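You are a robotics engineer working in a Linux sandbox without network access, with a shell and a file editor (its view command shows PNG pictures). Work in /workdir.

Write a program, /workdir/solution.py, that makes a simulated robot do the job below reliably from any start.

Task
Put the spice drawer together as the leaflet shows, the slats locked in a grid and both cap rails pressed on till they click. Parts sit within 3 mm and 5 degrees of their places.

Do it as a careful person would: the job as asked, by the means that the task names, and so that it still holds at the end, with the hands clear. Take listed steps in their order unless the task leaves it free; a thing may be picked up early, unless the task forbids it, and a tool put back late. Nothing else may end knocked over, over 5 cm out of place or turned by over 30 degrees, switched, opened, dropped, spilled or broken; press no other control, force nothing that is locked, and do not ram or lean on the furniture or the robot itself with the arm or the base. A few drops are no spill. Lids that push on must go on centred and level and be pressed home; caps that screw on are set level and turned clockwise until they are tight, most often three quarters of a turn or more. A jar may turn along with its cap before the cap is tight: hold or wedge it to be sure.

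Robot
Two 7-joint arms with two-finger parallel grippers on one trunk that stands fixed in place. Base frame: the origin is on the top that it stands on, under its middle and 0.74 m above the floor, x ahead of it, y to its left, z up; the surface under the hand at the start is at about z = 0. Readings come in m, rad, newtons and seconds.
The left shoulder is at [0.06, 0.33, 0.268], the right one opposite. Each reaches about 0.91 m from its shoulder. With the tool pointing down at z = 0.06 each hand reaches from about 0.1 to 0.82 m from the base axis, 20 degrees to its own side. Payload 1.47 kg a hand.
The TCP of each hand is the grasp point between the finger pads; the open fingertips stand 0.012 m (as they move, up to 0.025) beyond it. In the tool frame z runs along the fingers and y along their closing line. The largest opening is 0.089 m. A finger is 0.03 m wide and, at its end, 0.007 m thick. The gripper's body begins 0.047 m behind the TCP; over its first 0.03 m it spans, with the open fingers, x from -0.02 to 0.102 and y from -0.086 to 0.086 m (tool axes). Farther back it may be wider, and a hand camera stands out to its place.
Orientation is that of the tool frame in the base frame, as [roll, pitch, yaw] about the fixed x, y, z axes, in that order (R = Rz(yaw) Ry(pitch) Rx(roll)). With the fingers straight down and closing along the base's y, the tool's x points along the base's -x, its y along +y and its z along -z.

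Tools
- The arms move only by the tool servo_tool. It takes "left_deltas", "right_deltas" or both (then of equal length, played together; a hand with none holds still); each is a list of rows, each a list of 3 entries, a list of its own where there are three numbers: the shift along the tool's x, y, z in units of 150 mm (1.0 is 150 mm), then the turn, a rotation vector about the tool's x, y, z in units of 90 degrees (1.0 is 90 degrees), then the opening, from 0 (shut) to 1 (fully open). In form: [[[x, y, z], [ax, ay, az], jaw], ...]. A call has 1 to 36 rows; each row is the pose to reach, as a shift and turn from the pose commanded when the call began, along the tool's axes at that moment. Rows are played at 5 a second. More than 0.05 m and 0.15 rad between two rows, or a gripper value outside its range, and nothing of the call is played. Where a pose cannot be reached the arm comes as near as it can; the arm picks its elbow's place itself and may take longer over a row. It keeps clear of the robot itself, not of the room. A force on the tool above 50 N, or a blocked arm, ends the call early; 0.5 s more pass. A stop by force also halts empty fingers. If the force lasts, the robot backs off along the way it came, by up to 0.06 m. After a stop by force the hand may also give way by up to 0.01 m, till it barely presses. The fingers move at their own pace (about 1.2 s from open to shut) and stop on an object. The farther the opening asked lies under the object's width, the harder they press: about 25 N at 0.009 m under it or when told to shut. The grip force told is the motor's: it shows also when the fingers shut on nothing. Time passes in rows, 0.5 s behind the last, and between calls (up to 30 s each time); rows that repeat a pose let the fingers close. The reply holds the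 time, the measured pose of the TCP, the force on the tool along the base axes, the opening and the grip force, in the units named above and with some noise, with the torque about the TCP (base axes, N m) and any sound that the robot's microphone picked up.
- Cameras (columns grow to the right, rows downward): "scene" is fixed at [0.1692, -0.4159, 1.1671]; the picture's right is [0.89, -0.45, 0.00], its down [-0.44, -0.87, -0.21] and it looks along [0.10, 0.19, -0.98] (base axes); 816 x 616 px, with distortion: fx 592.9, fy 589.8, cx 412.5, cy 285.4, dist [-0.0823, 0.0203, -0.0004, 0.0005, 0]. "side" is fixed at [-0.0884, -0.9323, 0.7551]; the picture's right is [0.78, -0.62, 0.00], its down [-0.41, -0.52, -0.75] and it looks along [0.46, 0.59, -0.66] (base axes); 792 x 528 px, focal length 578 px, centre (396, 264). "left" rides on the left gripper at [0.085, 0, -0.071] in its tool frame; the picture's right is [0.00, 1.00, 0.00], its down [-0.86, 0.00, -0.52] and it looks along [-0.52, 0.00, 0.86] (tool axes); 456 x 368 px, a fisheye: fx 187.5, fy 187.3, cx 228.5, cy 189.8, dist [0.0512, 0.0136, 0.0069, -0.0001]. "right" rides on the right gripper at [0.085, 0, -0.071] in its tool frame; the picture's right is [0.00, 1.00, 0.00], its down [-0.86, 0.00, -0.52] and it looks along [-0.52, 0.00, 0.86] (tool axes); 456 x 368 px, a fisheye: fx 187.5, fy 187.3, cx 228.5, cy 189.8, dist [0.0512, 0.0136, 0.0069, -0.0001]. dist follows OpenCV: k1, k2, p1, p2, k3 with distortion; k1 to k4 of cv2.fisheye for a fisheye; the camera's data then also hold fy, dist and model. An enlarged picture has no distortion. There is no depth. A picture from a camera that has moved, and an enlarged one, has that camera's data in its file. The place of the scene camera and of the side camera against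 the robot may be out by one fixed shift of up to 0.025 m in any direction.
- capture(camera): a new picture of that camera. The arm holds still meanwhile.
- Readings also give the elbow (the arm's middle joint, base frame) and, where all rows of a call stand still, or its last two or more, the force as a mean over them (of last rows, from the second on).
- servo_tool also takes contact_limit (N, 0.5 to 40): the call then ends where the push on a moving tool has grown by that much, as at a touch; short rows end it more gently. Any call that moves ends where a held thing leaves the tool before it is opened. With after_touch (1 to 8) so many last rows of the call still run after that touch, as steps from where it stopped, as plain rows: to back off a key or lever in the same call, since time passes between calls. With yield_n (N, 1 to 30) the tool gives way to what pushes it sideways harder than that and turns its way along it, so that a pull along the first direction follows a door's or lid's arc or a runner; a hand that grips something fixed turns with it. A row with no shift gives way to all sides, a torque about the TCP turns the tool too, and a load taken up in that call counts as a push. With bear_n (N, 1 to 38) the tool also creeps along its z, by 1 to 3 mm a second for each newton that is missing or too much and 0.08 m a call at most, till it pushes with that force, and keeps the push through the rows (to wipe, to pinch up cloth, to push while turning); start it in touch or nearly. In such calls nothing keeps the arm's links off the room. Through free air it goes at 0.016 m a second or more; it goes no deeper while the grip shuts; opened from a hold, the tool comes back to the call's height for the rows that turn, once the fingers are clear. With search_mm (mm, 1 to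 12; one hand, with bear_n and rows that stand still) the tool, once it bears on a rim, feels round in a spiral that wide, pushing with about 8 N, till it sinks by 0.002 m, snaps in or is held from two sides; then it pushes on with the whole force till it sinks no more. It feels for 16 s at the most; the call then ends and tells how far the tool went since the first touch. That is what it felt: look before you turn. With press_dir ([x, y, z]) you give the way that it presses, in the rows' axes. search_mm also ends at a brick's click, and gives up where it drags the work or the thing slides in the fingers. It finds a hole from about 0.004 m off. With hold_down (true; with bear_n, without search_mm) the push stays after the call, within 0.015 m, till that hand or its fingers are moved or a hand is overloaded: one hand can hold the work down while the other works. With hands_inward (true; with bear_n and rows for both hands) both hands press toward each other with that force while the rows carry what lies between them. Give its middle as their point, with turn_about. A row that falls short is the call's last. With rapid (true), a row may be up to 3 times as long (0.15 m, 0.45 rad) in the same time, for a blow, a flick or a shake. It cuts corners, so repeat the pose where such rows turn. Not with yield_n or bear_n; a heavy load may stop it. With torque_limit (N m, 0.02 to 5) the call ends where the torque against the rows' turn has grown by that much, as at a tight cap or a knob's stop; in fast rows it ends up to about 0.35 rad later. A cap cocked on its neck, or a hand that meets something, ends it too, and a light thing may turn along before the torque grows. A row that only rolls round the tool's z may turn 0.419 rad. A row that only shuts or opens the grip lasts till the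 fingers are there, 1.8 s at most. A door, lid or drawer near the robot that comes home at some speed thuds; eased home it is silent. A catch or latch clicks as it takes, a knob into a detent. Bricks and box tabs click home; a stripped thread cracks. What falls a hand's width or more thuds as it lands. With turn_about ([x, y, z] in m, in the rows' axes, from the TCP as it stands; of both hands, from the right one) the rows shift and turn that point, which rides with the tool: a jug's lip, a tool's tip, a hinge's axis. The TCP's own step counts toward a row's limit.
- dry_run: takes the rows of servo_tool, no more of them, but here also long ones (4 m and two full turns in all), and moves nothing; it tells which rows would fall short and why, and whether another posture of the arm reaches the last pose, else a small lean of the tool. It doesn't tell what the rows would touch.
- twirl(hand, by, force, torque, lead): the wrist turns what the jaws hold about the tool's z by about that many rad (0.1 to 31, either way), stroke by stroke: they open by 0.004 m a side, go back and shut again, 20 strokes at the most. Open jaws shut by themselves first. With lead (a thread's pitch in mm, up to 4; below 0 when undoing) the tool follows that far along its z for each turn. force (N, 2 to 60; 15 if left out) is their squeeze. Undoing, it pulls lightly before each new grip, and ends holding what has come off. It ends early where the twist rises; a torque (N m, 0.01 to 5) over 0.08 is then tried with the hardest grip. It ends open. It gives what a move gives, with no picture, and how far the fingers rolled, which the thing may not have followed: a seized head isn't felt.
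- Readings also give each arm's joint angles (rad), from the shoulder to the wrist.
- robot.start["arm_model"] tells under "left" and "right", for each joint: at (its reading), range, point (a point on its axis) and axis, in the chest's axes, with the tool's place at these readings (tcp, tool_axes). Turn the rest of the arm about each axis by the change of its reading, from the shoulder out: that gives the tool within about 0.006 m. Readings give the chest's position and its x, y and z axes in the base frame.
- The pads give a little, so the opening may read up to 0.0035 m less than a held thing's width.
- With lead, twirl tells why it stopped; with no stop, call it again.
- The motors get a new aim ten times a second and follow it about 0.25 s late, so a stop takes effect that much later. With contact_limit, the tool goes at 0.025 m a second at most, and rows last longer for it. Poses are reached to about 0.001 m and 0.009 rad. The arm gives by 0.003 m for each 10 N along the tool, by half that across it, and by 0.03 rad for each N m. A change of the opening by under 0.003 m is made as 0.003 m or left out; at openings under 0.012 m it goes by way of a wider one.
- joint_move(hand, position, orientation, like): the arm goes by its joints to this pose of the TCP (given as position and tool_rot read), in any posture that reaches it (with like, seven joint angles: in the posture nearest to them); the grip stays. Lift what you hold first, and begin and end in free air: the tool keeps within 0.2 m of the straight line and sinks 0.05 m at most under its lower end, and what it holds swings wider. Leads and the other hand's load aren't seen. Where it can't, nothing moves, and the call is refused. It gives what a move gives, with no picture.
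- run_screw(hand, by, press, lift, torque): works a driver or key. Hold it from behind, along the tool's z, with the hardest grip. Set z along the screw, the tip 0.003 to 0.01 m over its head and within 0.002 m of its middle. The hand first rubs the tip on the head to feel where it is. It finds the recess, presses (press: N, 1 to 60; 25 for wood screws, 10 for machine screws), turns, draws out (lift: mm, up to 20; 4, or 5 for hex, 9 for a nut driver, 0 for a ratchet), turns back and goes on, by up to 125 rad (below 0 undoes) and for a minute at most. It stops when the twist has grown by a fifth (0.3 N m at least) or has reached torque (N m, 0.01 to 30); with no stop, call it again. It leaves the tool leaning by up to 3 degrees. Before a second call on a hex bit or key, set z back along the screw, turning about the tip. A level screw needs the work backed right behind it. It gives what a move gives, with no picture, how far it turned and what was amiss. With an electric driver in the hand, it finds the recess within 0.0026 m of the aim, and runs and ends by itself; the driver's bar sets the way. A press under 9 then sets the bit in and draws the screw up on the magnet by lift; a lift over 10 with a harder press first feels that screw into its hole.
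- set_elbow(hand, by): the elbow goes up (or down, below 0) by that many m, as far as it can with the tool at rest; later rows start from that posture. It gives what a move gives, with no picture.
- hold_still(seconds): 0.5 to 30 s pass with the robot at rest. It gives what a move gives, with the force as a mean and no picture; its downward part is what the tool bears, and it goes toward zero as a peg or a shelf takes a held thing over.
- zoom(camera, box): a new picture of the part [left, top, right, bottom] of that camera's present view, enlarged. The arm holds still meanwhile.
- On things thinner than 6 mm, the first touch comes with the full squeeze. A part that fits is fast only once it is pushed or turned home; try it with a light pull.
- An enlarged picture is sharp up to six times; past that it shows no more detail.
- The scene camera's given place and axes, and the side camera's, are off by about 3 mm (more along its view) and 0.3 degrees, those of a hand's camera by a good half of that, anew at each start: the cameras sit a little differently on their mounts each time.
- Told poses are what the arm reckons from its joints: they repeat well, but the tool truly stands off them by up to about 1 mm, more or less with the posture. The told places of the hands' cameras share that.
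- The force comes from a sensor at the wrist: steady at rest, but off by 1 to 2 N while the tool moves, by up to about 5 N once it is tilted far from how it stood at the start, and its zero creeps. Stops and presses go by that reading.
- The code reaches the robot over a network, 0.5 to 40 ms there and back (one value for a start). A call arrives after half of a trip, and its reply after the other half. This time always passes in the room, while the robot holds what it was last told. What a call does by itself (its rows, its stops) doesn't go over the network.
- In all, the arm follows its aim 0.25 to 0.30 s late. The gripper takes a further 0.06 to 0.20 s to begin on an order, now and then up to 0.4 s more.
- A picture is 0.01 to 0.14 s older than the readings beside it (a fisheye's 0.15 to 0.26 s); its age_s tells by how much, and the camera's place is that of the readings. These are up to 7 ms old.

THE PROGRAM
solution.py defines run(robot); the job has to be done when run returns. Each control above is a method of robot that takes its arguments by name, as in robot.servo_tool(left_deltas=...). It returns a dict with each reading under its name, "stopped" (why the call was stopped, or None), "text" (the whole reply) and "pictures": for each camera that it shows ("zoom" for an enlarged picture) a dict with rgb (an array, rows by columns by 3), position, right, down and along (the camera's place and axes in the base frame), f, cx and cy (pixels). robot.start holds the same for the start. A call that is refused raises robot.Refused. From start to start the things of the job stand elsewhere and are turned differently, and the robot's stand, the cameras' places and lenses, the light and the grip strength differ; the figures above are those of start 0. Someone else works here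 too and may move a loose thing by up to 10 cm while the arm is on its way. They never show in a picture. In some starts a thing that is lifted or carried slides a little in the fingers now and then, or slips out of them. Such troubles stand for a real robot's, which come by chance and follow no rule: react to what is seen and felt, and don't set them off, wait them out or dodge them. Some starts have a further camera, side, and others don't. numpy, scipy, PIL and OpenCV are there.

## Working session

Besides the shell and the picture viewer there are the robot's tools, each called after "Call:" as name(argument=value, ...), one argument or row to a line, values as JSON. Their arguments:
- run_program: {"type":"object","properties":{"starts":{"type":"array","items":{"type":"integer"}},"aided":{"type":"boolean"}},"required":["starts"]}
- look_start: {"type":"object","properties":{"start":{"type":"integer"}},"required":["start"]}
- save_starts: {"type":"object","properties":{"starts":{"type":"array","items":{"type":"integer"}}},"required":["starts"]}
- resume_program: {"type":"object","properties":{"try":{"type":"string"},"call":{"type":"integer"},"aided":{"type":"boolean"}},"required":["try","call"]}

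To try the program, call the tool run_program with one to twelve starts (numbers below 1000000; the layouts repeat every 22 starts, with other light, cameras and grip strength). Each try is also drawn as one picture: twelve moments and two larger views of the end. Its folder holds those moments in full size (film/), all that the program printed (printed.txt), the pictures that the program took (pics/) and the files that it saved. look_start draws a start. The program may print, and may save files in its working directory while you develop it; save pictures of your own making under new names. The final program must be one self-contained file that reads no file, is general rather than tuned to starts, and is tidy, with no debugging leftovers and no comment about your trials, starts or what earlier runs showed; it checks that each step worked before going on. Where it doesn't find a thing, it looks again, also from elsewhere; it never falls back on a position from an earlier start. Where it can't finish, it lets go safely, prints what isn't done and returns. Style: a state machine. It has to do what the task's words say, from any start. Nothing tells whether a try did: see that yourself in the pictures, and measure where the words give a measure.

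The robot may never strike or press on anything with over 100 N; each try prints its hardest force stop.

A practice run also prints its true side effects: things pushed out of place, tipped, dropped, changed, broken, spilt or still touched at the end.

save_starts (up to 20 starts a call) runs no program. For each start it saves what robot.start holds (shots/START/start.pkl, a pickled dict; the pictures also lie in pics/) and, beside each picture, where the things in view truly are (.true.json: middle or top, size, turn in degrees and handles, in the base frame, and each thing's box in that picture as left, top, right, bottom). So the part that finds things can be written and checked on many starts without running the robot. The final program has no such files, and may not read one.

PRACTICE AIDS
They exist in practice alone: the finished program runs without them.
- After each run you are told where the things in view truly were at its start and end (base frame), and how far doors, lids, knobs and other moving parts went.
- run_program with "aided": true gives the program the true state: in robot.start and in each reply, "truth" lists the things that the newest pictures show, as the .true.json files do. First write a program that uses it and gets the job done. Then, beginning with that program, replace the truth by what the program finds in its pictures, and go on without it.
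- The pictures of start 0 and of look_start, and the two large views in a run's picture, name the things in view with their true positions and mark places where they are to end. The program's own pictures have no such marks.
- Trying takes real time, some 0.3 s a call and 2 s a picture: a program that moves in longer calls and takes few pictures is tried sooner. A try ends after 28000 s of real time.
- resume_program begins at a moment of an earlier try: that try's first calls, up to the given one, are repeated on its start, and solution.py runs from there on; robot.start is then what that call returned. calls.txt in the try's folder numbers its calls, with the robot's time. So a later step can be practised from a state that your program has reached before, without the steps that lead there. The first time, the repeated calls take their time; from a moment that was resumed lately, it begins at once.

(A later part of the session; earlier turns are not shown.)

```bash
cd /workdir; ls; wc -l src/*.py tail_dev.py dev.py; cat src/a_geometry.py src/b_shapes.py
```

```text
_all.py
aided.py
build.sh
collect.py
dev.py
kin.py
lib.py
pics
runs
shots
solution.py
src
start0
t1.py
t2.py
t3.py
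t4.py
t5.py
t6.py
tail_dev.py
v
view.py
  198 src/a_geometry.py
   97 src/b_shapes.py
  219 src/c_vision.py
  160 src/d_search.py
  195 src/e_arm.py
   39 src/f_grasps.py
  497 src/g_job.py
   67 tail_dev.py
   51 dev.py
 1523 total
"""Assembles the spice drawer: back, front, three short slats, two long slats, two cap rails.

Things are found by fitting their edge models to the hands' pictures. Lengths are in metres
unless a name or a docstring says mm; a pose is a 4 x 4 matrix in the base frame.
"""
import itertools
from collections import Counter
from enum import Enum, auto
from functools import cached_property
from typing import NamedTuple

import cv2
import numpy as np
from scipy.spatial.transform import Rotation

MM = 0.001
PI = np.pi


# ---------------------------------------------------------------- poses and boxes

def pose_of(position=(0, 0, 0), turn=(0, 0, 0)):
    """The pose at a position, turned by a rotation vector."""
    pose = np.eye(4)
    pose[:3, :3] = Rotation.from_rotvec(turn).as_matrix()
    pose[:3, 3] = position
    return pose


def inverse(pose):
    return np.linalg.inv(pose)


def apply(pose, points):
    return np.asarray(points, float) @ pose[:3, :3].T + pose[:3, 3]


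def transport(pose):
    """How a small shift and turn in a pose's own axes read in the axes that it is given in."""
    turn = pose[:3, :3]
    return np.block([[turn, np.cross(pose[:3, 3], turn.T).T], [np.zeros((3, 3)), turn]])


def step_between(a, b):
    """The shift and the turn, in a's axes, that take pose a to pose b."""
    return np.concatenate([(inverse(a) @ b)[:3, 3], turn_between(a, b)])


def raised(pose, height):
    return pose_of((0, 0, height)) @ pose


def turn_between(a, b):
    """The rotation vector, in a's axes, that turns pose a into pose b."""
    return Rotation.from_matrix(a[:3, :3].T @ b[:3, :3]).as_rotvec()


def angle_between(a, b):
    return np.linalg.norm(turn_between(a, b))


def distance(a, b):
    return np.linalg.norm(a[:3, 3] - b[:3, 3])


def blend(a, b, share):
    pose = a @ pose_of(turn=share * turn_between(a, b))
    pose[:3, 3] += share * (b[:3, 3] - a[:3, 3])
    return pose


def heading(pose):
    return np.arctan2(pose[1, 0], pose[0, 0])


def levelled(pose):
    return pose_of(pose[:3, 3], (0, 0, heading(pose)))


def unit(vectors):
    return vectors / np.maximum(np.linalg.norm(vectors, axis=-1, keepdims=True), 1e-12)


def box(x, y, z):
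    """A box from its three ranges in mm."""
    return np.sort(np.array([x, y, z], float), axis=1).T * MM


class Solid:
    """Boxes placed in the base frame: their middles, axes (as columns) and half sizes."""

    def __init__(self, *placed):
        middles, axes, halves = [np.zeros((0, 3))], [np.zeros((0, 3, 3))], [np.zeros((0, 3))]
        for pose, boxes in placed:
            middles.append(apply(pose, boxes.mean(axis=1)))
            axes.append(np.broadcast_to(pose[:3, :3], (len(boxes), 3, 3)))
            halves.append((boxes[:, 1] - boxes[:, 0]) / 2)
        self.middles, self.axes, self.halves = map(np.concatenate, (middles, axes, halves))

    def first_hit(self, origin, rays):
        """For each ray, the multiple of it at which it enters the solid, and that face's number."""
        towards = self.middles - origin
        clear = (towards ** 2).sum(axis=1) - (self.halves ** 2).sum(axis=1)
        ray, hit = np.nonzero(unit(rays) @ towards.T > np.where(clear > 0, np.sqrt(abs(clear)), -np.inf))
        way = (rays @ self.axes)[hit, ray].T + 1e-12
        centre = np.einsum("ni,nij->jn", towards, self.axes)[:, hit] / way
        span = self.halves.T[:, hit] / np.abs(way)
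        enter, leave = (centre - span).max(axis=0), (centre + span).min(axis=0)
        order = np.nonzero((enter < leave) & (leave > 0))[0]
        order = order[np.argsort(-enter[order])]
        nearest, faces = np.full(len(rays), np.inf), np.full(len(rays), -1)
        nearest[ray[order]] = enter[order]
        faces[ray[order]] = 3 * hit[order] + (centre - span)[:, order].argmax(axis=0)
        return nearest, faces

    def gap(self, other):
        """The least gap to another solid by separating axes; below zero where they overlap."""
        between = other.middles[None] - self.middles[:, None]
        reach = np.linalg.norm(self.halves, axis=1)[:, None] + np.linalg.norm(other.halves, axis=1)
        i, j = np.nonzero(np.linalg.norm(between, axis=2) < reach + 0.05)
        if len(i) == 0:
            return 0.05
        a, b = self.axes[i].transpose(0, 2, 1), other.axes[j].transpose(0, 2, 1)
        normals = np.concatenate([a, b, np.cross(a[:, :, None], b[:, None]).reshape(-1, 9, 3)], 1)
        usable = np.linalg.norm(normals, axis=2) > 1e-3
        normals = unit(normals)
        gaps = (np.abs(normals @ between[i, j, :, None])
                - np.abs(normals @ self.axes[i]) @ self.halves[i, :, None]
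                - np.abs(normals @ other.axes[j]) @ other.halves[j, :, None])[..., 0]
        return min(0.05, np.where(usable, gaps, -np.inf).max(axis=1).min())


def solid_of(things, *more):
    return Solid(*[thing.placed for thing in things], *more)


class Shape:
    """A rigid shape made of boxes, with points along its edges.

    x runs along its length, z up from its foot. core is the box whose long edges anchor a
    search; bulk holds boxes that take room but show no useful edges. It is gripped by its core
    or its other handles, best lead from the middle; roll is its lean when it stands.
    """

    def __init__(self, name, boxes, core, bulk=(), spacing=4, roll=0.0, lead=0.0, handles=()):
        self.name, self.core, self.roll = name, core, roll
        self.lead, self.handles = lead * MM, [core, *handles]
        self.boxes = np.array(list(boxes) + list(bulk))
        self.low, self.high = self.boxes[:, 0].min(axis=0), self.boxes[:, 1].max(axis=0)
        self.middle = (self.low + self.high) / 2
        self.corners = np.array([corner for low, high in self.boxes
                                 for corner in itertools.product(*zip(low, high))])
        found = [self._edge(low, high, axis, sides, spacing * MM)
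                 for low, high in boxes for axis in range(3)
                 for sides in itertools.product((-1, 1), repeat=2)]
        self.points, self.tangents, self.outward, self.convex = map(np.concatenate, zip(*found))

    def _edge(self, low, high, axis, sides, spacing):
        """Points on one edge of a box, where the shape as a whole has a corner."""
        length = high[axis] - low[axis]
        count = max(2, round(length / spacing)) if length > 3.5 * MM else 0
        across = np.delete(np.eye(3), axis, axis=0)
        points = np.tile(np.where(np.array(sides) @ across > 0, high, low), (count, 1))
        points[:, axis] = low[axis] + length * (np.arange(count) + 0.5) / max(count, 1)
        quadrants = np.array([(1, 1), (1, -1), (-1, 1), (-1, -1)]) @ across
        probes = (points[:, None] + 0.2 * MM * quadrants)[:, :, None]
        filled = ((probes > self.boxes[:, 0]) & (probes < self.boxes[:, 1])).all(axis=3).any(axis=2)
        outward = np.sign(-(filled @ quadrants))
        keep = filled.sum(axis=1) % 2 == 1
        return (points[keep], np.tile(np.eye(3)[axis], (keep.sum(), 1)), outward[keep],
                filled.sum(axis=1)[keep] == 1)


class Thing:
    """A shape at a pose."""

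    def __init__(self, shape, pose):
        self.shape, self.pose = shape, pose

    @property
    def middle(self):
        return apply(self.pose, self.shape.middle)

    @property
    def placed(self):
        return self.pose, self.shape.boxes



class Obstacle(NamedTuple):
    """Boxes that take room and hide things, but that are not looked for."""
    pose: np.ndarray
    boxes: np.ndarray
    shape = None

    @property
    def placed(self):
        return self.pose, self.boxes

# ---------------------------------------------------------------- the kit and the gripper (mm)

PANEL_AT = 105.0
SHORT_AT = (-67.5, 0.0, 67.5)
LONG_AT = (33.5, -33.5)
WALL_AT = 138.0
FLOOR_TOP, PANEL_TOP, WALL_TOP, RAIL_FOOT = 8.0, 78.0, 90.0, 79.0
LEAD_IN = 1.3


def between_slots(ends, slots, widen=0.0):
    """The ranges that are left between two ends by slots, each given as (middle, width)."""
    cuts = [middle + side * (width / 2 + widen) for middle, width in slots for side in (-1, 1)]
    cuts = sorted(cuts + list(ends))
    return list(zip(cuts[::2], cuts[1::2]))


def slotted(half_length, slots, y, root, mouth):
    """A strip from height root to height mouth, cut by slots that widen at the mouth."""
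    ends, neck = (-half_length, half_length), mouth - 3 * np.sign(mouth - root)
    return ([box(x, y, (root, neck)) for x in between_slots(ends, slots)]
            + [box(x, y, (neck, mouth)) for x in between_slots(ends, slots, LEAD_IN)])


def frame_shape():
    grooves = [(side * PANEL_AT, 13) for side in (-1, 1)] + [(x, 7) for x in LONG_AT]
    boxes = [box((-120, 120), (-144, 144), (2, FLOOR_TOP))]
    mat_and_runners = [box((-135, 135), (-165, 165), (0, 2))]
    for side in (-1, 1):
        boxes += [box((-120, 120), (137 * side, 144 * side), (FLOOR_TOP, WALL_TOP))]
        boxes += slotted(120, grooves, (132 * side, 137 * side), FLOOR_TOP, WALL_TOP)
        mat_and_runners += [box((-112, 112), (144 * side, 150 * side), (25, 60))]
    return Shape("frame", boxes, box((-120, 120), (-144, 144), (2, WALL_TOP)), mat_and_runners, 7)


def rack_shape(low, high):
    """The two combs that hold a part upright, in the part's axes; low and high are its faces."""
    pieces = [((low - 21, high + 21), (-5, 0)), ((low - 21, low - 0.5), (0, 18)),
              ((high + 0.5, high + 21), (0, 18))]
    boxes = [box((38 * side, 62 * side), y, z) for side in (-1, 1) for y, z in pieces]
    return Shape("rack", boxes, boxes[0])


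SHORT_SLOTS = [(y, 7) for y in SHORT_AT]
PANEL = [box((-136, 136), (-6, 2), (0, 70))] + slotted(136, SHORT_SLOTS, (2, 6), 0, 70)
FACE = box((-155, 155), (-34, -18), (0, 100))

FRAME = frame_shape()
BACK = Shape("back panel", PANEL, box((-136, 136), (-6, 6), (0, 70)))
FRONT = Shape("front", PANEL + [FACE, box((-110, 110), (-18, -6), (0, 64))], FACE,
              [box((-12, 12), (-50, -34), (38, 62))])
SHORT = Shape("short slat", [box((-101.5, 101.5), (-3, 3), (0, 27))]
              + slotted(101.5, [(x, 7) for x in LONG_AT], (-3, 3), 27, 54),
              box((-101.5, 101.5), (-3, 3), (0, 54)))
LONG = Shape("long slat", [box((-136, 136), (-3, 3), (27, 54))]
             + slotted(136, SHORT_SLOTS, (-3, 3), 27, 0), box((-136, 136), (-3, 3), (0, 54)),
             lead=35)
RAIL = Shape("cap rail", [box((-120, 120), (-9, 9), (11, 14))]
             + [box((-120, 120), (6.2 * side, 9 * side), (0, 11)) for side in (-1, 1)],
             box((-120, 120), (-9, 9), (0, 14)), lead=10)
BAR = box((-80, 80), (-4, 4), (0, 21))
BATTEN = Shape("batten", [BAR], BAR)
RACKS = {BACK: rack_shape(-6, 6), FRONT: rack_shape(-34, 6), SHORT: rack_shape(-3, 3),
         LONG: rack_shape(-3, 3)}
SHEET = box((-210, 210), (-1, 1), (0, 297))
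LEAFLET = Shape("leaflet", [SHEET], SHEET, [box((-208, 208), (3, 40), (30, 240))], 6, roll=-0.51)
TABLE = np.array([box((-500, 1200), (-1200, 1200), (-100, 0))])
PILLAR = np.array([box((-65, 65), (-65, 65), (0, 380))])

FULL_OPENING = 0.089
CAMERA = np.array([[0, -0.855, -0.519, 0.085], [1, 0, 0, 0], [0, -0.519, 0.855, -0.071], [0, 0, 0, 1]])


def tip_reach(opening):
    """How far the fingertips stand beyond the TCP at an opening."""
    return np.interp(opening / MM, (0, 27, 55, 72, 89), (25, 24, 20.5, 17, 11.5)) * MM


def finger_boxes(opening):
    half, tip = opening / MM / 2, tip_reach(opening) / MM
    knuckle = 55 + 0.75 * half
    return np.array([piece for side in (-1, 1) for piece in (
        box((-15.5, 15.5), (side * half, side * (half + 7)), (tip - 9, tip)),
        box((-15.5, 15.5), (side * half, side * (half + 13)), (tip - 40, tip - 9)),
        box((-15, 15), (side * (half + 3), side * (half + 24)), (tip - 72, tip - 38)),
        box((-9, 9), (side * (half + 10), side * knuckle), (tip - 100, tip - 54)))])


PALM = np.array([box((-26, 26), (-53, 53), (-100, -47)), box((-38, 38), (-53, 53), (-190, -100))])
HOUSING = np.array([box((26, 111), (-17, 17), (-130, -66)), box((-65, -26), (-20, 20), (-125, -80)),
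                    box((-60, 60), (-60, 60), (-300, -190))])


def hand_boxes(opening):
    return np.concatenate([finger_boxes(opening), PALM, HOUSING])
```

```bash
cd /workdir; cat src/c_vision.py src/d_search.py
```

```text
# ---------------------------------------------------------------- pictures and edge fitting

EDGE_CONTRAST = 0.02
DARK = 30


def spread_of(shift_mm, turn):
    return np.concatenate([np.broadcast_to(shift_mm, 3) * MM, np.broadcast_to(turn, 3)])


class View:
    """An enlarged picture of a hand's camera; it follows that camera's calibration."""

    def __init__(self, picture, arm):
        self.arm = arm
        self.told = np.eye(4)
        self.told[:3] = np.column_stack([picture[k] for k in ("right", "down", "along", "position")])
        self.told[:3, :3] = Rotation.from_matrix(self.told[:3, :3]).as_matrix()
        self.focal, self.centre = float(picture["f"]), np.array([picture["cx"], picture["cy"]]) - 0.5
        self.image = picture["rgb"].astype(np.float32)
        self.size = np.array(self.image.shape[1::-1])
        self.gripper = arm.pose, np.concatenate([finger_boxes(arm.width), PALM])

    @property
    def pose(self):
        return self.told @ self.arm.mount

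    def project(self, points):
        """Pixels and depths of points of the base frame."""
        pose = self.pose
        local = (points - pose[:3, 3]) @ pose[:3, :3]
        depth = np.maximum(local[..., 2], 1e-3)
        return self.centre + self.focal * local[..., :2] / depth[..., None], depth

    def rays(self, pixels):
        """The rays through pixels, of depth one."""
        flat = (pixels - self.centre) / self.focal
        return np.concatenate([flat, np.ones_like(flat[..., :1])], axis=-1) @ self.pose[:3, :3].T

    def inside(self, pixels, margin=4):
        return ((pixels > margin) & (pixels < self.size - 1 - margin)).all(axis=-1)

    def visible(self, thing, others):
        """Indices of the thing's edge points that this view shows."""
        shape, eye = thing.shape, self.pose[:3, 3]
        points = apply(thing.pose, shape.points + 0.25 * MM * shape.outward)
        rays = points - eye
        sideways = np.abs((unit(rays) * (shape.tangents @ thing.pose[:3, :3].T)).sum(axis=1)) < 0.95
        chosen = np.nonzero(self.inside(self.project(points)[0]) & sideways)[0]
        chosen = chosen[Solid(thing.placed).first_hit(eye, rays[chosen])[0] > 1]
        hit = solid_of(others, self.gripper).first_hit(eye, rays[chosen])[0]
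        return chosen[hit > 1 - 2 * MM / np.linalg.norm(rays[chosen], axis=1)]

    @cached_property
    def segments(self):
        """The picture's straight edges, as pairs of pixels."""
        grey = np.clip(112 * np.log(1 + self.image / DARK).mean(axis=2), 0, 255).astype(np.uint8)
        found = cv2.createLineSegmentDetector(cv2.LSD_REFINE_STD, 0.8, 0.6, 1.0).detect(grey)[0]
        found = np.zeros((0, 2, 2)) if found is None else found.reshape(-1, 2, 2).astype(float)
        return found[np.linalg.norm(found[:, 1] - found[:, 0], axis=1) > 7]

    def edges_near(self, pixels, along, stretch, reach, count=4):
        """Offsets (px, along the normal) and strengths (0 to 1) of the edges near each pixel."""
        normal = along[:, ::-1] * (-1, 1)
        steps = np.arange(-reach - 3, reach + 4)
        sweep = np.linspace(-0.5, 0.5, 7)[:, None] * (stretch[:, None] * along)[:, None]
        grid = pixels[:, None, None] + steps[:, None, None] * normal[:, None, None] + sweep[:, None]
        grid = grid.reshape(len(pixels), -1, 2).astype(np.float32)
        strip = cv2.remap(self.image, grid, None, cv2.INTER_LINEAR, borderMode=cv2.BORDER_REPLICATE)
        strip = strip.reshape(len(pixels), len(steps), -1, 3).mean(axis=2)
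        slope = (2 * (strip[:, 3:-1] - strip[:, 1:-3]) + strip[:, 4:] - strip[:, :-4]) / 8
        slope = np.sqrt((slope ** 2).mean(axis=2))
        before, here, after = slope[:, :-2], slope[:, 1:-1], slope[:, 2:]
        peak = (here >= before) & (here > after)
        offset = steps[3:-3] + 0.5 * (before - after) / np.minimum(before - 2 * here + after, -1e-9)
        faint = EDGE_CONTRAST * (strip[:, 3:-3].mean(axis=2) + DARK)
        strength = np.where(peak, here ** 2 / (here ** 2 + faint ** 2), 0)
        best = np.argsort(-strength * (1 - 0.3 * np.abs(steps[3:-3]) / reach), axis=1)[:, :count]
        return (np.take_along_axis(np.where(peak, offset, 0), best, 1),
                np.take_along_axis(strength, best, 1))


class Match:
    """A thing's visible edge points, each with the edges that the views show near it.

    Offsets are in metres at the point's depth. A step is a shift and a turn of the thing in its
    own axes, about the pivot; slopes tells how a step moves each point across its edge.
    """

    def __init__(self, thing, views, others, spread, pivot):
        shape, turn = thing.shape, thing.pose[:3, :3]
        rows = [(np.zeros((0, 6)), np.zeros((0, 4)), np.zeros((0, 4)), np.zeros(0),
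                 np.zeros(0, int), np.zeros(0, int))]
        for number, view in enumerate(views):
            index = view.visible(thing, others)
            if len(index) == 0:
                continue
            points = apply(thing.pose, shape.points[index])
            pixels, depth = view.project(points)
            ahead = view.project(points + 3 * MM * shape.tangents[index] @ turn.T)[0] - pixels
            along, pixel_size = unit(ahead), depth / view.focal
            normal = along[:, ::-1] * (-1, 1)
            lean = -((pixels - view.centre) * normal).sum(axis=1) / view.focal
            across = np.column_stack([normal, lean]) @ view.pose[:3, :3].T @ turn
            slopes = np.hstack([across, np.cross(shape.points[index] - pivot, across)])
            reach = (2.5 * np.linalg.norm(slopes * spread, axis=1) + MM) / pixel_size
            stretch = np.clip(np.linalg.norm(ahead, axis=1), 4, 14)
            offsets, strengths = view.edges_near(pixels, along, stretch,
                                                 int(np.clip(reach.max(), 4, 90)))
            rows.append((slopes, offsets * pixel_size[:, None], strengths,
                         np.hypot(0.3 * MM, 0.6 * pixel_size), index, np.full(len(index), number)))
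        (self.slopes, self.offsets, self.strengths, self.blur, self.index,
         self.view) = map(np.concatenate, zip(*rows))
        self.crosswise = shape.tangents[self.index, 0] == 0

    def agreement(self, step, slack):
        """How well each point meets each of its edges after a step."""
        miss = self.offsets - (self.slopes @ step)[:, None]
        return self.strengths * np.exp(-0.5 * miss ** 2 / (self.blur ** 2 + slack ** 2)[:, None])

    def best_of(self, steps, slack, spread):
        """The step, of many, that a sample of the points agrees with best."""
        stride = 1 + len(self.blur) // 500
        moves = (steps @ self.slopes[::stride].T).astype(np.float32)
        blur = (2 * (self.blur[::stride] ** 2 + slack ** 2)).astype(np.float32)
        agreement = np.zeros_like(moves)
        for offsets, strengths in zip(*(a[::stride].T.astype(np.float32)
                                        for a in (self.offsets, self.strengths))):
            np.maximum(agreement, strengths / (1 + (offsets - moves) ** 2 / blur / 2) ** 2, out=agreement)
        return steps[np.argmax(stride * agreement.sum(axis=1) - 0.5 * ((steps / spread) ** 2).sum(axis=1))]

    def pull(self, step, slack):
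        """Each point's wanted offset and its weight, for a least squares step."""
        agreement = self.agreement(step, slack)
        best = agreement.argmax(axis=1)[:, None]
        weight = np.take_along_axis(agreement, best, 1)[:, 0] / (self.blur ** 2 + slack ** 2)
        return np.take_along_axis(self.offsets, best, 1)[:, 0], weight


class Fit:
    """The pose of a thing that agrees best with the views, within a spread about its pose.

    spread holds the doubt in the shift along and the turn about the thing's own axes. support
    is the share of its visible edges that the views show; doubt is what is left of the spread.
    """

    def __init__(self, thing, views, others, spread, slack=0.0, pivot=None):
        spread = np.asarray(spread, float)
        pivot = thing.shape.middle if pivot is None else pivot
        self.pose, self.support, self.end_support, self.seen = thing.pose, 0.0, 0.0, 0
        self.doubt, self.cov, taken = spread, np.diag(spread ** 2), np.zeros(6)
        for narrowing in (1.0, 0.3, 0.0):
            self.match = Match(Thing(thing.shape, self.pose), views, others, narrowing * spread, pivot)
            if len(self.match.blur) < 10:
                return
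            step = self._search(spread, taken, slack) if narrowing == 1 else np.zeros(6)
            step = self._polish(step, spread, taken, slack)
            taken += step
            self.pose = self.pose @ pose_of(pivot + step[:3], step[3:]) @ pose_of(-pivot)
        agreement = self.match.agreement(step, slack).max(axis=1)
        ends = agreement[self.match.crosswise]
        self.support, self.seen = agreement.mean(), len(agreement)
        self.end_support = ends.sum() / max(len(ends), 4)

    @property
    def good(self):
        return self.support > 0.42 and self.end_support > 0.3

    def _search(self, spread, taken, slack):
        """A step found by ever closer random trials and by scans along each axis."""
        match, random, step = self.match, np.random.default_rng(0), np.zeros(6)
        size = np.median(np.linalg.norm(match.slopes * spread, axis=1))
        for scale, count in ((1.2, 600), (0.4, 200), (0.15, 100)):
            trials = np.vstack([step, step + scale * spread * random.normal(size=(count, 6))])
            step = match.best_of(trials, np.hypot(slack, 0.15 * scale * size), spread)
        step = self._polish(step, spread, taken, np.hypot(slack, 0.1 * size))
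        for axis in range(6):
            trials = np.tile(step, (62, 1))
            trials[1:, axis] = np.linspace(-2.5, 2.5, 61) * spread[axis]
            step = match.best_of(trials, np.hypot(slack, 0.04 * size), spread)
        return step

    def _polish(self, step, spread, taken, slack):
        slopes = self.match.slopes
        for _ in range(6):
            wanted, weight = self.match.pull(step, slack)
            weighted = 0.2 * slopes.T * weight
            stiffness = weighted @ slopes + np.diag(spread ** -2.0)
            step = np.linalg.solve(stiffness, weighted @ wanted - taken / spread ** 2)
        self.cov = np.linalg.inv(stiffness)
        self.doubt = np.sqrt(np.diag(self.cov))
        return step



def calibrate(frame, views, others):
    """Finds how the cameras sit on the hands, and the frame's pose, from views all round it."""
    arms = list(dict.fromkeys(view.arm for view in views))
    pivot, wobble = frame.shape.middle, np.diag(spread_of(0.3, 0.001) ** 2)
    prior = np.concatenate([spread_of((5, 5, 0.3), (0.001, 0.001, 0.02))]
                           + [spread_of((1.5, 1.5, 3), 0.003)] * len(arms)) ** -2.0
    for spread in (spread_of(3, 0.006), spread_of(1, 0.003)):
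        middle = frame.pose @ pose_of(pivot)
        stiffness = np.diag(prior)
        pull = -prior * np.concatenate([(0, 0, frame.pose[2, 3], 0, 0, 0)]
                                       + [step_between(np.eye(4), arm.mount) for arm in arms])
        for view in views:
            fit = Fit(frame, [view], others, spread)
            lever, first = transport(inverse(middle) @ view.pose), 6 + 6 * arms.index(view.arm)
            slopes = np.eye(6, len(prior))
            slopes[:, first:first + 6] = -lever
            weighted = slopes.T @ np.linalg.inv(fit.cov + lever @ wobble @ lever.T)
            stiffness += weighted @ slopes
            pull += weighted @ step_between(middle, fit.pose @ pose_of(pivot))
        steps = [pose_of(*step) for step in np.linalg.solve(stiffness, pull).reshape(-1, 2, 3)]
        frame.pose = levelled(middle @ steps[0] @ pose_of(-pivot))
        for arm, step in zip(arms, steps[1:]):
            arm.mount = arm.mount @ step


# ---------------------------------------------------------------- finding things

TURN_BINS = 16
CHANCE = 0.15
WORKSPACE = np.array([(0.02, -0.8), (0.72, 0.55)])


def within_reach(points, margin=0.0):
    return ((points[..., :2] > WORKSPACE[0] + margin) & (points[..., :2] < WORKSPACE[1] - margin)).all(axis=-1)


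class Sketch:
    """The straight edges of a view that neither the known things nor their print account for."""

    def __init__(self, view, known):
        self.view, self.pose = view, view.pose.astype(np.float32)
        starts, ways = view.segments[:, 0], view.segments[:, 1] - view.segments[:, 0]
        probes = starts[:, None] + np.linspace(0.15, 0.85, 4)[:, None] * ways[:, None]
        aside = 2.5 * unit(ways)[:, None, ::-1] * (-1, 1)
        rays = view.rays(np.array([probes - aside, probes, probes + aside])).reshape(-1, 3)
        printed = [thing for thing in known if thing.shape is LEAFLET]
        solid = Solid(view.gripper, *[thing.placed for thing in printed + known])
        faces = solid.first_hit(view.pose[:3, 3], rays)[1].reshape(3, len(starts), 4)
        busy = 3 * (len(view.gripper[1]) + len(printed) * len(LEAFLET.boxes))
        taken = (faces != faces[1]).any(axis=0) | ((faces[1] >= 0) & (faces[1] < busy))
        self.free = taken.mean(axis=1) < 0.7
        self.nearness = np.zeros((TURN_BINS, *view.image.shape[:2]), np.uint8)
        turns = np.floor(np.arctan2(ways[:, 1], ways[:, 0]) * TURN_BINS / PI - 0.5).astype(int)
        for number, layer in enumerate(self.nearness):
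            chosen = view.segments[self.free & ((number - turns) % TURN_BINS < 2)]
            for level, thickness in ((110, 4), (255, 2)):
                cv2.polylines(layer, list(np.round(16 * chosen).astype(np.int32)), False, level,
                              thickness, cv2.LINE_8, 4)

    def evidence(self, points, tangents):
        """How much this sketch speaks for (above 0) or against an edge at each point."""
        view, turn = self.view, self.pose[:3, :3]
        local = turn.T @ (points - self.pose[:3, 3]).reshape(-1, 3).T
        u, v = local[:2] / np.maximum(local[2], 1e-3)
        column, row = (view.focal * w + float(c + 0.5) for w, c in zip((u, v), view.centre))
        inside = np.nonzero((column > 2) & (column < view.size[0] - 2)
                            & (row > 2) & (row < view.size[1] - 2))[0]
        way = turn.T @ np.broadcast_to(tangents, points.shape).reshape(-1, 3)[inside].T
        angle = np.arctan2(way[1] - v[inside] * way[2], way[0] - u[inside] * way[2])
        result = np.zeros(len(u), np.float32)
        result[inside] = self.nearness[np.floor(angle * TURN_BINS / PI).astype(int) % TURN_BINS,
                                       row[inside].astype(int), column[inside].astype(int)] / 255 - CHANCE
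        return result.reshape(points.shape[:-1])


def lines_in_space(sketches, sloping):
    """The edges that several sketches agree on, best first: (ends, sketch's and segment's number)."""
    rises = np.arange(-0.45, 0.46, 0.025) if sloping else np.zeros(1)
    height, rise = (grid.ravel() for grid in np.meshgrid(np.arange(0, 0.125, 0.003), rises))
    shares, found = np.linspace(0.05, 0.95, 6, dtype=np.float32)[:, None], []
    for number, sketch in enumerate(sketches):
        eye, rays = sketch.pose[:3, 3], sketch.view.rays(sketch.view.segments)
        rays = rays / np.maximum(-rays[..., 2:], 1e-3)
        flat = eye + rays * (eye[2] - 0.04)
        lengths = np.linalg.norm(flat[:, 1] - flat[:, 0], axis=1)
        chosen = np.nonzero(sketch.free & (lengths > (0.04 if sloping else 0.025))
                            & within_reach(flat.mean(axis=1)))[0]
        for batch in np.array_split(chosen, 1 + len(chosen) * len(height) // 10000):
            levels = height[:, None] + rise[:, None] * lengths[batch, None, None] * (-0.5, 0.5)
            ends = (eye + rays[batch, None] * (eye[2] - levels[..., None])).astype(np.float32)
            ways = ends[:, :, 1:] - ends[:, :, :1]
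            points = ends[:, :, :1] + shares * ways
            scores = sum(other.evidence(points, ways) for other in sketches if other is not sketch)
            scores = np.where(levels.min(axis=2) > -0.003, scores.mean(axis=2), 0)
            for k, score, level, end in zip(batch, scores, levels, ends):
                for _ in range(2):
                    best = np.argmax(score)
                    if score[best] > 0.7:
                        found.append((score[best] * lengths[k], end[best].astype(float), number, k))
                    score[np.abs(level - level[best]).max(axis=1) < 0.012] = 0
    return [entry[1:] for entry in sorted(found, key=lambda entry: -entry[0])]


def distinct(lines):
    """The lines without those that lie along an earlier one."""
    kept = np.zeros((0, 2, 3))
    for ends in lines:
        offsets = ends - kept.mean(axis=1)[:, None]
        aside = np.linalg.norm(np.cross(offsets, unit(kept[:, 1:] - kept[:, :1])), axis=2)
        if not ((aside.max(axis=1) < 0.002) & (np.linalg.norm(offsets.mean(axis=1), axis=1) < 0.08)).any():
            kept = np.concatenate([kept, ends[None]])
    return kept


def rough_scores(shape, index, poses, sketches):
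    """For each pose, how well the sketches bear out some of the shape's edge points."""
    poses, scores = poses.astype(np.float32), np.zeros(len(poses))
    own, turns = shape.points[index].astype(np.float32), poses[:, :3, :3].transpose(0, 2, 1)
    points, tangents = own @ turns + poses[:, None, :3, 3], shape.tangents[index].astype(np.float32) @ turns
    outward = shape.outward[index].T.astype(np.float32)
    for sketch in sketches:
        near = np.nonzero(sketch.view.inside(sketch.view.project(poses[:, :3, 3])[0], -100))[0]
        eyes = np.einsum("nij,nj->ni", turns[near], sketch.pose[:3, 3] - poses[near, :3, 3])
        fronts = sum((eyes[:, None, k] - own[:, k]) * outward[k] > 0 for k in range(3))
        facing = fronts > np.where(shape.convex[index], 0, 1)
        scores[near] += (sketch.evidence(points[near], tangents[near]) * facing).sum(axis=1)
    return scores


def candidates(shape, lines, sketches, any_way_up):
    """Poses, the likeliest first, at which a long edge of the shape's core lies on a line."""
    rolls = np.arange(0, 2 * PI, PI / 45) if any_way_up else [shape.roll]
    edges = np.array([pose_of(turn=(0, 0, flip)) @ pose_of(turn=(roll, 0, 0)) @ pose_of((0, -y, -z))
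                      for flip in (0, PI) for roll in rolls
                      for y in shape.core[:, 1] for z in shape.core[:, 2]])
    section = np.unique(shape.corners[:, 1:], axis=0)
    waist = np.nonzero((shape.tangents[:, 0] == 1) & (np.abs(shape.points[:, 0] - 0.016) < 0.007))[0]
    starts, spares = [np.zeros((0, 4, 4))], []
    for start, end in lines:
        way, spare = unit(end - start), np.ptp(shape.core[:, 0]) + 0.01 - np.linalg.norm(end - start)
        poses = (pose_of((start + end) / 2, (0, 0, np.arctan2(way[1], way[0])))
                 @ pose_of(turn=(0, -np.arcsin(way[2]), 0)) @ edges)
        feet = (poses[:, 2, 1:3] @ section.T).min(axis=1) + poses[:, 2, 3]
        starts.append(poses[(feet > -0.006) & (any_way_up | (feet < 0.012)) & (spare > 0)])
        if len(starts[-1]) > 16:
            starts[-1] = starts[-1][np.argsort(-rough_scores(shape, waist, starts[-1], sketches))[:8]]
        spares += [spare / 2] * len(starts[-1])
    starts, slid = np.concatenate(starts), [np.zeros((0, 4, 4))]
    for k in np.argsort(-rough_scores(shape, waist, starts, sketches))[:80]:
        slides = np.linspace(-spares[k], spares[k], 1 + int(spares[k] / 0.002))
        slid.append(starts[k] + slides[:, None, None] * np.outer(starts[k, :, 0], (0, 0, 0, 1)))
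    slid, sample = np.concatenate(slid), np.random.default_rng(0).permutation(len(shape.points))[:120]
    return slid[np.argsort(-rough_scores(shape, sample, slid, sketches))]


def believable(thing, fit, known):
    """Whether the views bear a thing out, and it neither floats nor sticks in another."""
    gap = solid_of([thing]).gap(solid_of(known, (np.eye(4), TABLE)))
    return fit.good and fit.seen > 60 and -0.004 < gap < (0.004 if thing.shape in (RAIL, BATTEN) else 0.012)


def find(shapes, views, known, any_way_up=False, log=None):
    """Those of the shapes that the views show beside the known things; put big ones first."""
    sketches, found = [Sketch(view, known) for view in views], []
    lines = lines_in_space(sketches, any_way_up)
    for shape in shapes:
        free = distinct([ends for ends, number, k in lines if sketches[number].free[k]][:600])
        tried = []
        for pose in candidates(shape, free, sketches, any_way_up)[:400]:
            if any(distance(pose, old) < 0.008 and angle_between(pose, old) < 0.1 for old in tried):
                continue
            tried.append(pose)
            fit = Fit(Thing(shape, pose), views, known + found,
                      spread_of(2.5, (0.05 if any_way_up else 0.015, 0.01, 0.01)))
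            thing = Thing(shape, fit.pose)
            if log: log(thing, fit, believable(thing, fit, known + found))
            if believable(thing, fit, known + found):
                found.append(thing)
                sketches = [Sketch(view, known + found) for view in views]
                break
            if len(tried) == 5:
                break
    return found
```

```bash
cd /workdir; cat src/e_arm.py src/f_grasps.py
```

```text
# ---------------------------------------------------------------- the arms

HAND_DOWN = np.diag([-1.0, 1.0, -1.0, 1.0])
REACH = (0.185, 0.78)
GIVE = np.array([0.15 * MM, 0.15 * MM, 0.3 * MM, 0.03, 0.03, 0.03])


class Dropped(Exception):
    """The held part has left the fingers."""


class Blocked(Exception):
    """A move through free air has ended before its goal."""


def hand_pose(position, yaw):
    """The tool pointing down; at yaw 0 its camera is on the side of the base's -x."""
    return pose_of(position, (0, 0, yaw)) @ HAND_DOWN


def backed(pose, length):
    """A tool's pose drawn back along its fingers."""
    return pose @ pose_of((0, 0, -length))


def line(start, goal, step):
    count = int(np.ceil(max(distance(start, goal) / step, angle_between(start, goal) / 0.13, 1)))
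    return [blend(start, goal, (k + 1) / count) for k in range(count)]


class Arm:
    """One arm: its last readings, the pose it was last sent to (aim), its load and its camera."""

    def __init__(self, robot, name):
        self.robot, self.name = robot, name
        self.shoulder = np.array(robot.start["arm_model"][name]["point"][0][:2])
        self.side = np.sign(self.shoulder[1])
        self.mount, self.held, self.hold, self.snaps = np.eye(4), None, None, 0
        self.read(robot.start)
        self.aim, self.opening = self.pose, FULL_OPENING

    @property
    def hand(self):
        return Obstacle(self.pose, hand_boxes(self.width))

    @property
    def home(self):
        return hand_pose((0.28, self.shoulder[1] + 0.23 * self.side, 0.33), PI)

    def read(self, reply):
        self.pose = pose_of(reply[self.name + "_position"])
        self.pose[:3, :3] = Rotation.from_euler("xyz", reply[self.name + "_tool_rot"]).as_matrix()
        self.width = reply[self.name + "_grip_width"]
        self.load = np.concatenate([reply[self.name + "_contact_force"], reply[self.name + "_torque"]])
        self.stopped = reply.get("stopped") or ""
        self.snaps += any(text.startswith("heard") and "snap" in text
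                          for text in reply.get("text", "").splitlines())
        if self.held:
            self.held.pose = self.pose @ self.hold
            if self.width < 3 * MM or "left the tool" in self.stopped:
                self.held, self.aim = None, self.pose if self.stopped else self.aim
                raise Dropped

    def rows(self, path):
        steps = [step_between(self.aim, pose) for pose in path]
        return {self.name + "_deltas": [[(step[:3] / 0.15).tolist(), (step[3:] / (PI / 2)).tolist(),
                                         float(self.opening / FULL_OPENING)] for step in steps]}

    def play(self, path, **options):
        """Goes through the poses of a path; tells whether the tool got to its end."""
        for first in range(0, len(path), 36):
            piece, start = path[first:first + 36], self.aim
            reply = self.robot.servo_tool(**self.rows(piece), **options)
            self.aim = piece[-1]
            self.read(reply)
            if "on the row's line" in reply["text"]:
                self.aim = min(line(start, piece[-1], 0.2 * MM), key=lambda pose: distance(pose, self.pose))
                return False
            if (self.stopped or angle_between(self.pose, self.aim) > 0.06
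                    or distance(self.pose, self.aim) > 0.005 + 0.0004 * np.linalg.norm(self.load[:3])):
                self.aim = self.pose
                return False
        return True

    def go(self, path):
        if not self.play(path + path[-1:] * 2):
            raise Blocked

    def glide(self, goal, step=0.025):
        self.go(line(self.aim, goal, step))

    def feel(self, goal, force):
        """Goes slowly towards a goal; tells whether it met something on the way."""
        return not self.play(line(self.aim, goal, 0.004) + [goal] * 2, contact_limit=force)

    def grip(self, opening):
        self.opening = opening
        self.play([self.aim])
        self.play([self.aim] * 3)

    def take(self, thing, hold):
        self.held, self.hold = thing, hold
        thing.pose = self.pose @ hold

    def let_go(self, opening):
        self.held = None
        self.grip(opening)

    def eased(self, load):
        """The aim, shifted level and turned about the upright as far as a load bends the arm."""
        x, y, _, _, _, twist = np.where(np.abs(load) > (1, 1, 1, 0.08, 0.08, 0.08), GIVE * load, 0)
        return pose_of(self.aim[:3, 3] + (x, y, 0), (0, 0, twist)) @ pose_of(-self.aim[:3, 3]) @ self.aim

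    def bearing(self, position):
        offset = position[:2] - self.shoulder
        return np.arctan2(offset[1], offset[0])

    def split(self, pose):
        """A pose as the wrist's turn (0 to 2 pi, with its stops at both ends), yaw and lean."""
        _, _, z, w = Rotation.from_matrix((pose @ HAND_DOWN)[:3, :3]).as_quat()
        bearing = self.bearing(pose[:3, 3])
        wrist = (2 * np.arctan2(z, w) - bearing) % (2 * PI)
        return wrist, bearing + wrist, turn_between(hand_pose((0, 0, 0), bearing + wrist), pose)

    def may_reach(self, pose):
        return (REACH[0] < np.linalg.norm(pose[:2, 3] - self.shoulder) < REACH[1]
                and abs(self.split(pose)[0] - PI) < PI - 0.3)

    def kept_in_reach(self, pose):
        offset = pose[:2, 3] - self.shoulder
        inside = unit(offset) * np.clip(np.linalg.norm(offset), REACH[0] + 0.05, REACH[1] - 0.1)
        return pose_of((*(inside - offset), 0)) @ pose

    def sweep(self, start, goal, step=0.035):
        """A path that swings round the shoulder and turns the way the wrist allows."""
        first, last = (np.array([np.linalg.norm(pose[:2, 3] - self.shoulder), self.bearing(pose[:3, 3]),
                                 pose[2, 3], self.split(pose)[1], *self.split(pose)[2]])
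                       for pose in (start, goal))
        change = last - first
        length = np.linalg.norm(change[:3] * (1, max(first[0], last[0]), 1))
        count = int(np.ceil(max(length / step, (abs(change[3]) + np.linalg.norm(change[4:])) / 0.13, 1)))
        return [hand_pose((*(self.shoulder + radius * np.array([np.cos(bearing), np.sin(bearing)])), z), yaw)
                @ pose_of(turn=lean)
                for radius, bearing, z, yaw, *lean in np.linspace(first, last, count + 1)[1:]]

    def can_reach(self, poses):
        """Whether the arm can go through these poses in turn, by a dry run."""
        path = [step for start, goal in zip([self.aim] + poses, poses)
                for step in self.sweep(start, goal)[::-6][::-1]]
        try:
            return "every row is in reach" in self.robot.dry_run(**self.rows(path[-36:]))["text"]
        except self.robot.Refused:
            return False

    def straighten(self):
        """Brings the elbow back over the line from the shoulder to the tool."""
        bearing, wrist = self.bearing(self.aim[:3, 3]), self.split(self.aim)[0]
        like = np.array([-self.side * bearing, -0.4, 0, 2.2, 0, 1.2, self.side * (wrist - PI)])
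        try:
            self.read(self.robot.joint_move(
                hand=self.name, position=self.aim[:3, 3].tolist(), like=like.tolist(),
                orientation=Rotation.from_matrix(self.aim[:3, :3]).as_euler("xyz").tolist()))
        except self.robot.Refused:
            return
        if self.stopped:
            self.aim = self.pose

    def settle(self, goal, points):
        """Corrects the aim till points that ride with the tool stand where they do at the goal."""
        for _ in range(6):
            miss = (apply(self.pose, points) - apply(goal, points)) * (1, 1, 0)
            if np.linalg.norm(miss, axis=1).max() < 0.45 * MM:
                return
            twist = turn_between(self.pose, goal)[2]
            self.go([pose_of(-0.8 * miss.mean(axis=0)) @ self.aim @ pose_of(turn=(0, 0, 0.5 * twist))])

    def look(self, points, margin=0.012):
        """An enlarged picture that holds the points, as far as the camera sees them."""
        local = apply(inverse(self.pose @ CAMERA), points)
        off_axis = np.arctan2(np.linalg.norm(local[:, :2], axis=1), local[:, 2])
        lens = self.robot.start["pictures"][self.name]
        radius = off_axis * np.polyval([*lens["dist"][::-1], 1], np.minimum(off_axis, 1.2) ** 2)
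        pixels = (lens["cx"], lens["cy"]) + lens["f"] * radius[:, None] * unit(local[:, :2])
        size = np.array(lens["rgb"].shape[1::-1])
        pixels = np.clip(pixels, (0.14 * size[0], 0), (0.86 * size[0], 0.8 * size[1]))
        pad = lens["f"] * margin / np.linalg.norm(local, axis=1).min()
        low, high = pixels.min(axis=0) - pad, pixels.max(axis=0) + pad
        half = np.clip((high - low) / 2, 38, size / 2)
        middle = np.clip((low + high) / 2, half, size - half)
        window = np.concatenate([middle - half, middle + half]).astype(int)
        reply = self.robot.zoom(camera=self.name, box=window.tolist())
        self.read(reply)
        return View(reply["pictures"]["zoom"], self)


# ---------------------------------------------------------------- grasps

class Grasp(NamedTuple):
    """The tool's pose in a part's axes. quarter counts right angles round the part's length from
    the grasp that comes from its top; along is the distance from its middle."""
    pose: np.ndarray
    width: float
    opening: float
    quarter: int
    along: float
    cost: float

    def clears(self, pose, solid):
        """Whether the hand keeps off a solid, open and shut, when the part is at this pose."""
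        tool = pose @ self.pose
        return (Solid((backed(tool, 2 * MM), hand_boxes(self.opening))).gap(solid) > 2 * MM
                and Solid((tool, hand_boxes(self.width))).gap(solid) > 0.7 * MM)


def grasps_of(shape, quarter):
    """The grasps of a shape from one side, the best first."""
    turn, grasps = pose_of(turn=(quarter * PI / 2, 0, 0)), []
    for rank, handle in enumerate(shape.handles):
        low, high = np.sort(apply(inverse(turn), handle), axis=0)
        width, reach = high[1] - low[1], max(high[0] - 14 * MM, 0)
        bites = [bite * MM for bite in (26, 17, 11.5, 8, 4.7) if bite * MM < high[2] - low[2] + 0.008]
        for yaw, along, (shallow, bite), (narrow, spare) in itertools.product(
                (0, PI), np.arange(-(reach // 0.005), reach // 0.005 + 1) * 0.005,
                enumerate(bites[:3]), enumerate((24 * MM, 12 * MM, 6 * MM))):
            if width + spare > FULL_OPENING:
                continue
            towards_camera = along * np.cos(yaw + PI)
            off = abs(towards_camera - shape.lead) if quarter == 0 else abs(abs(along) - 0.07) / 2
            position = along, (low[1] + high[1]) / 2, high[2] - bite + tip_reach(width)
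            grasps.append(Grasp(turn @ hand_pose(position, yaw), width, width + spare, quarter, along,
                                off / 0.02 + 0.8 * shallow + 0.5 * narrow + 2 * rank))
    return sorted(grasps, key=lambda grasp: grasp.cost)
```

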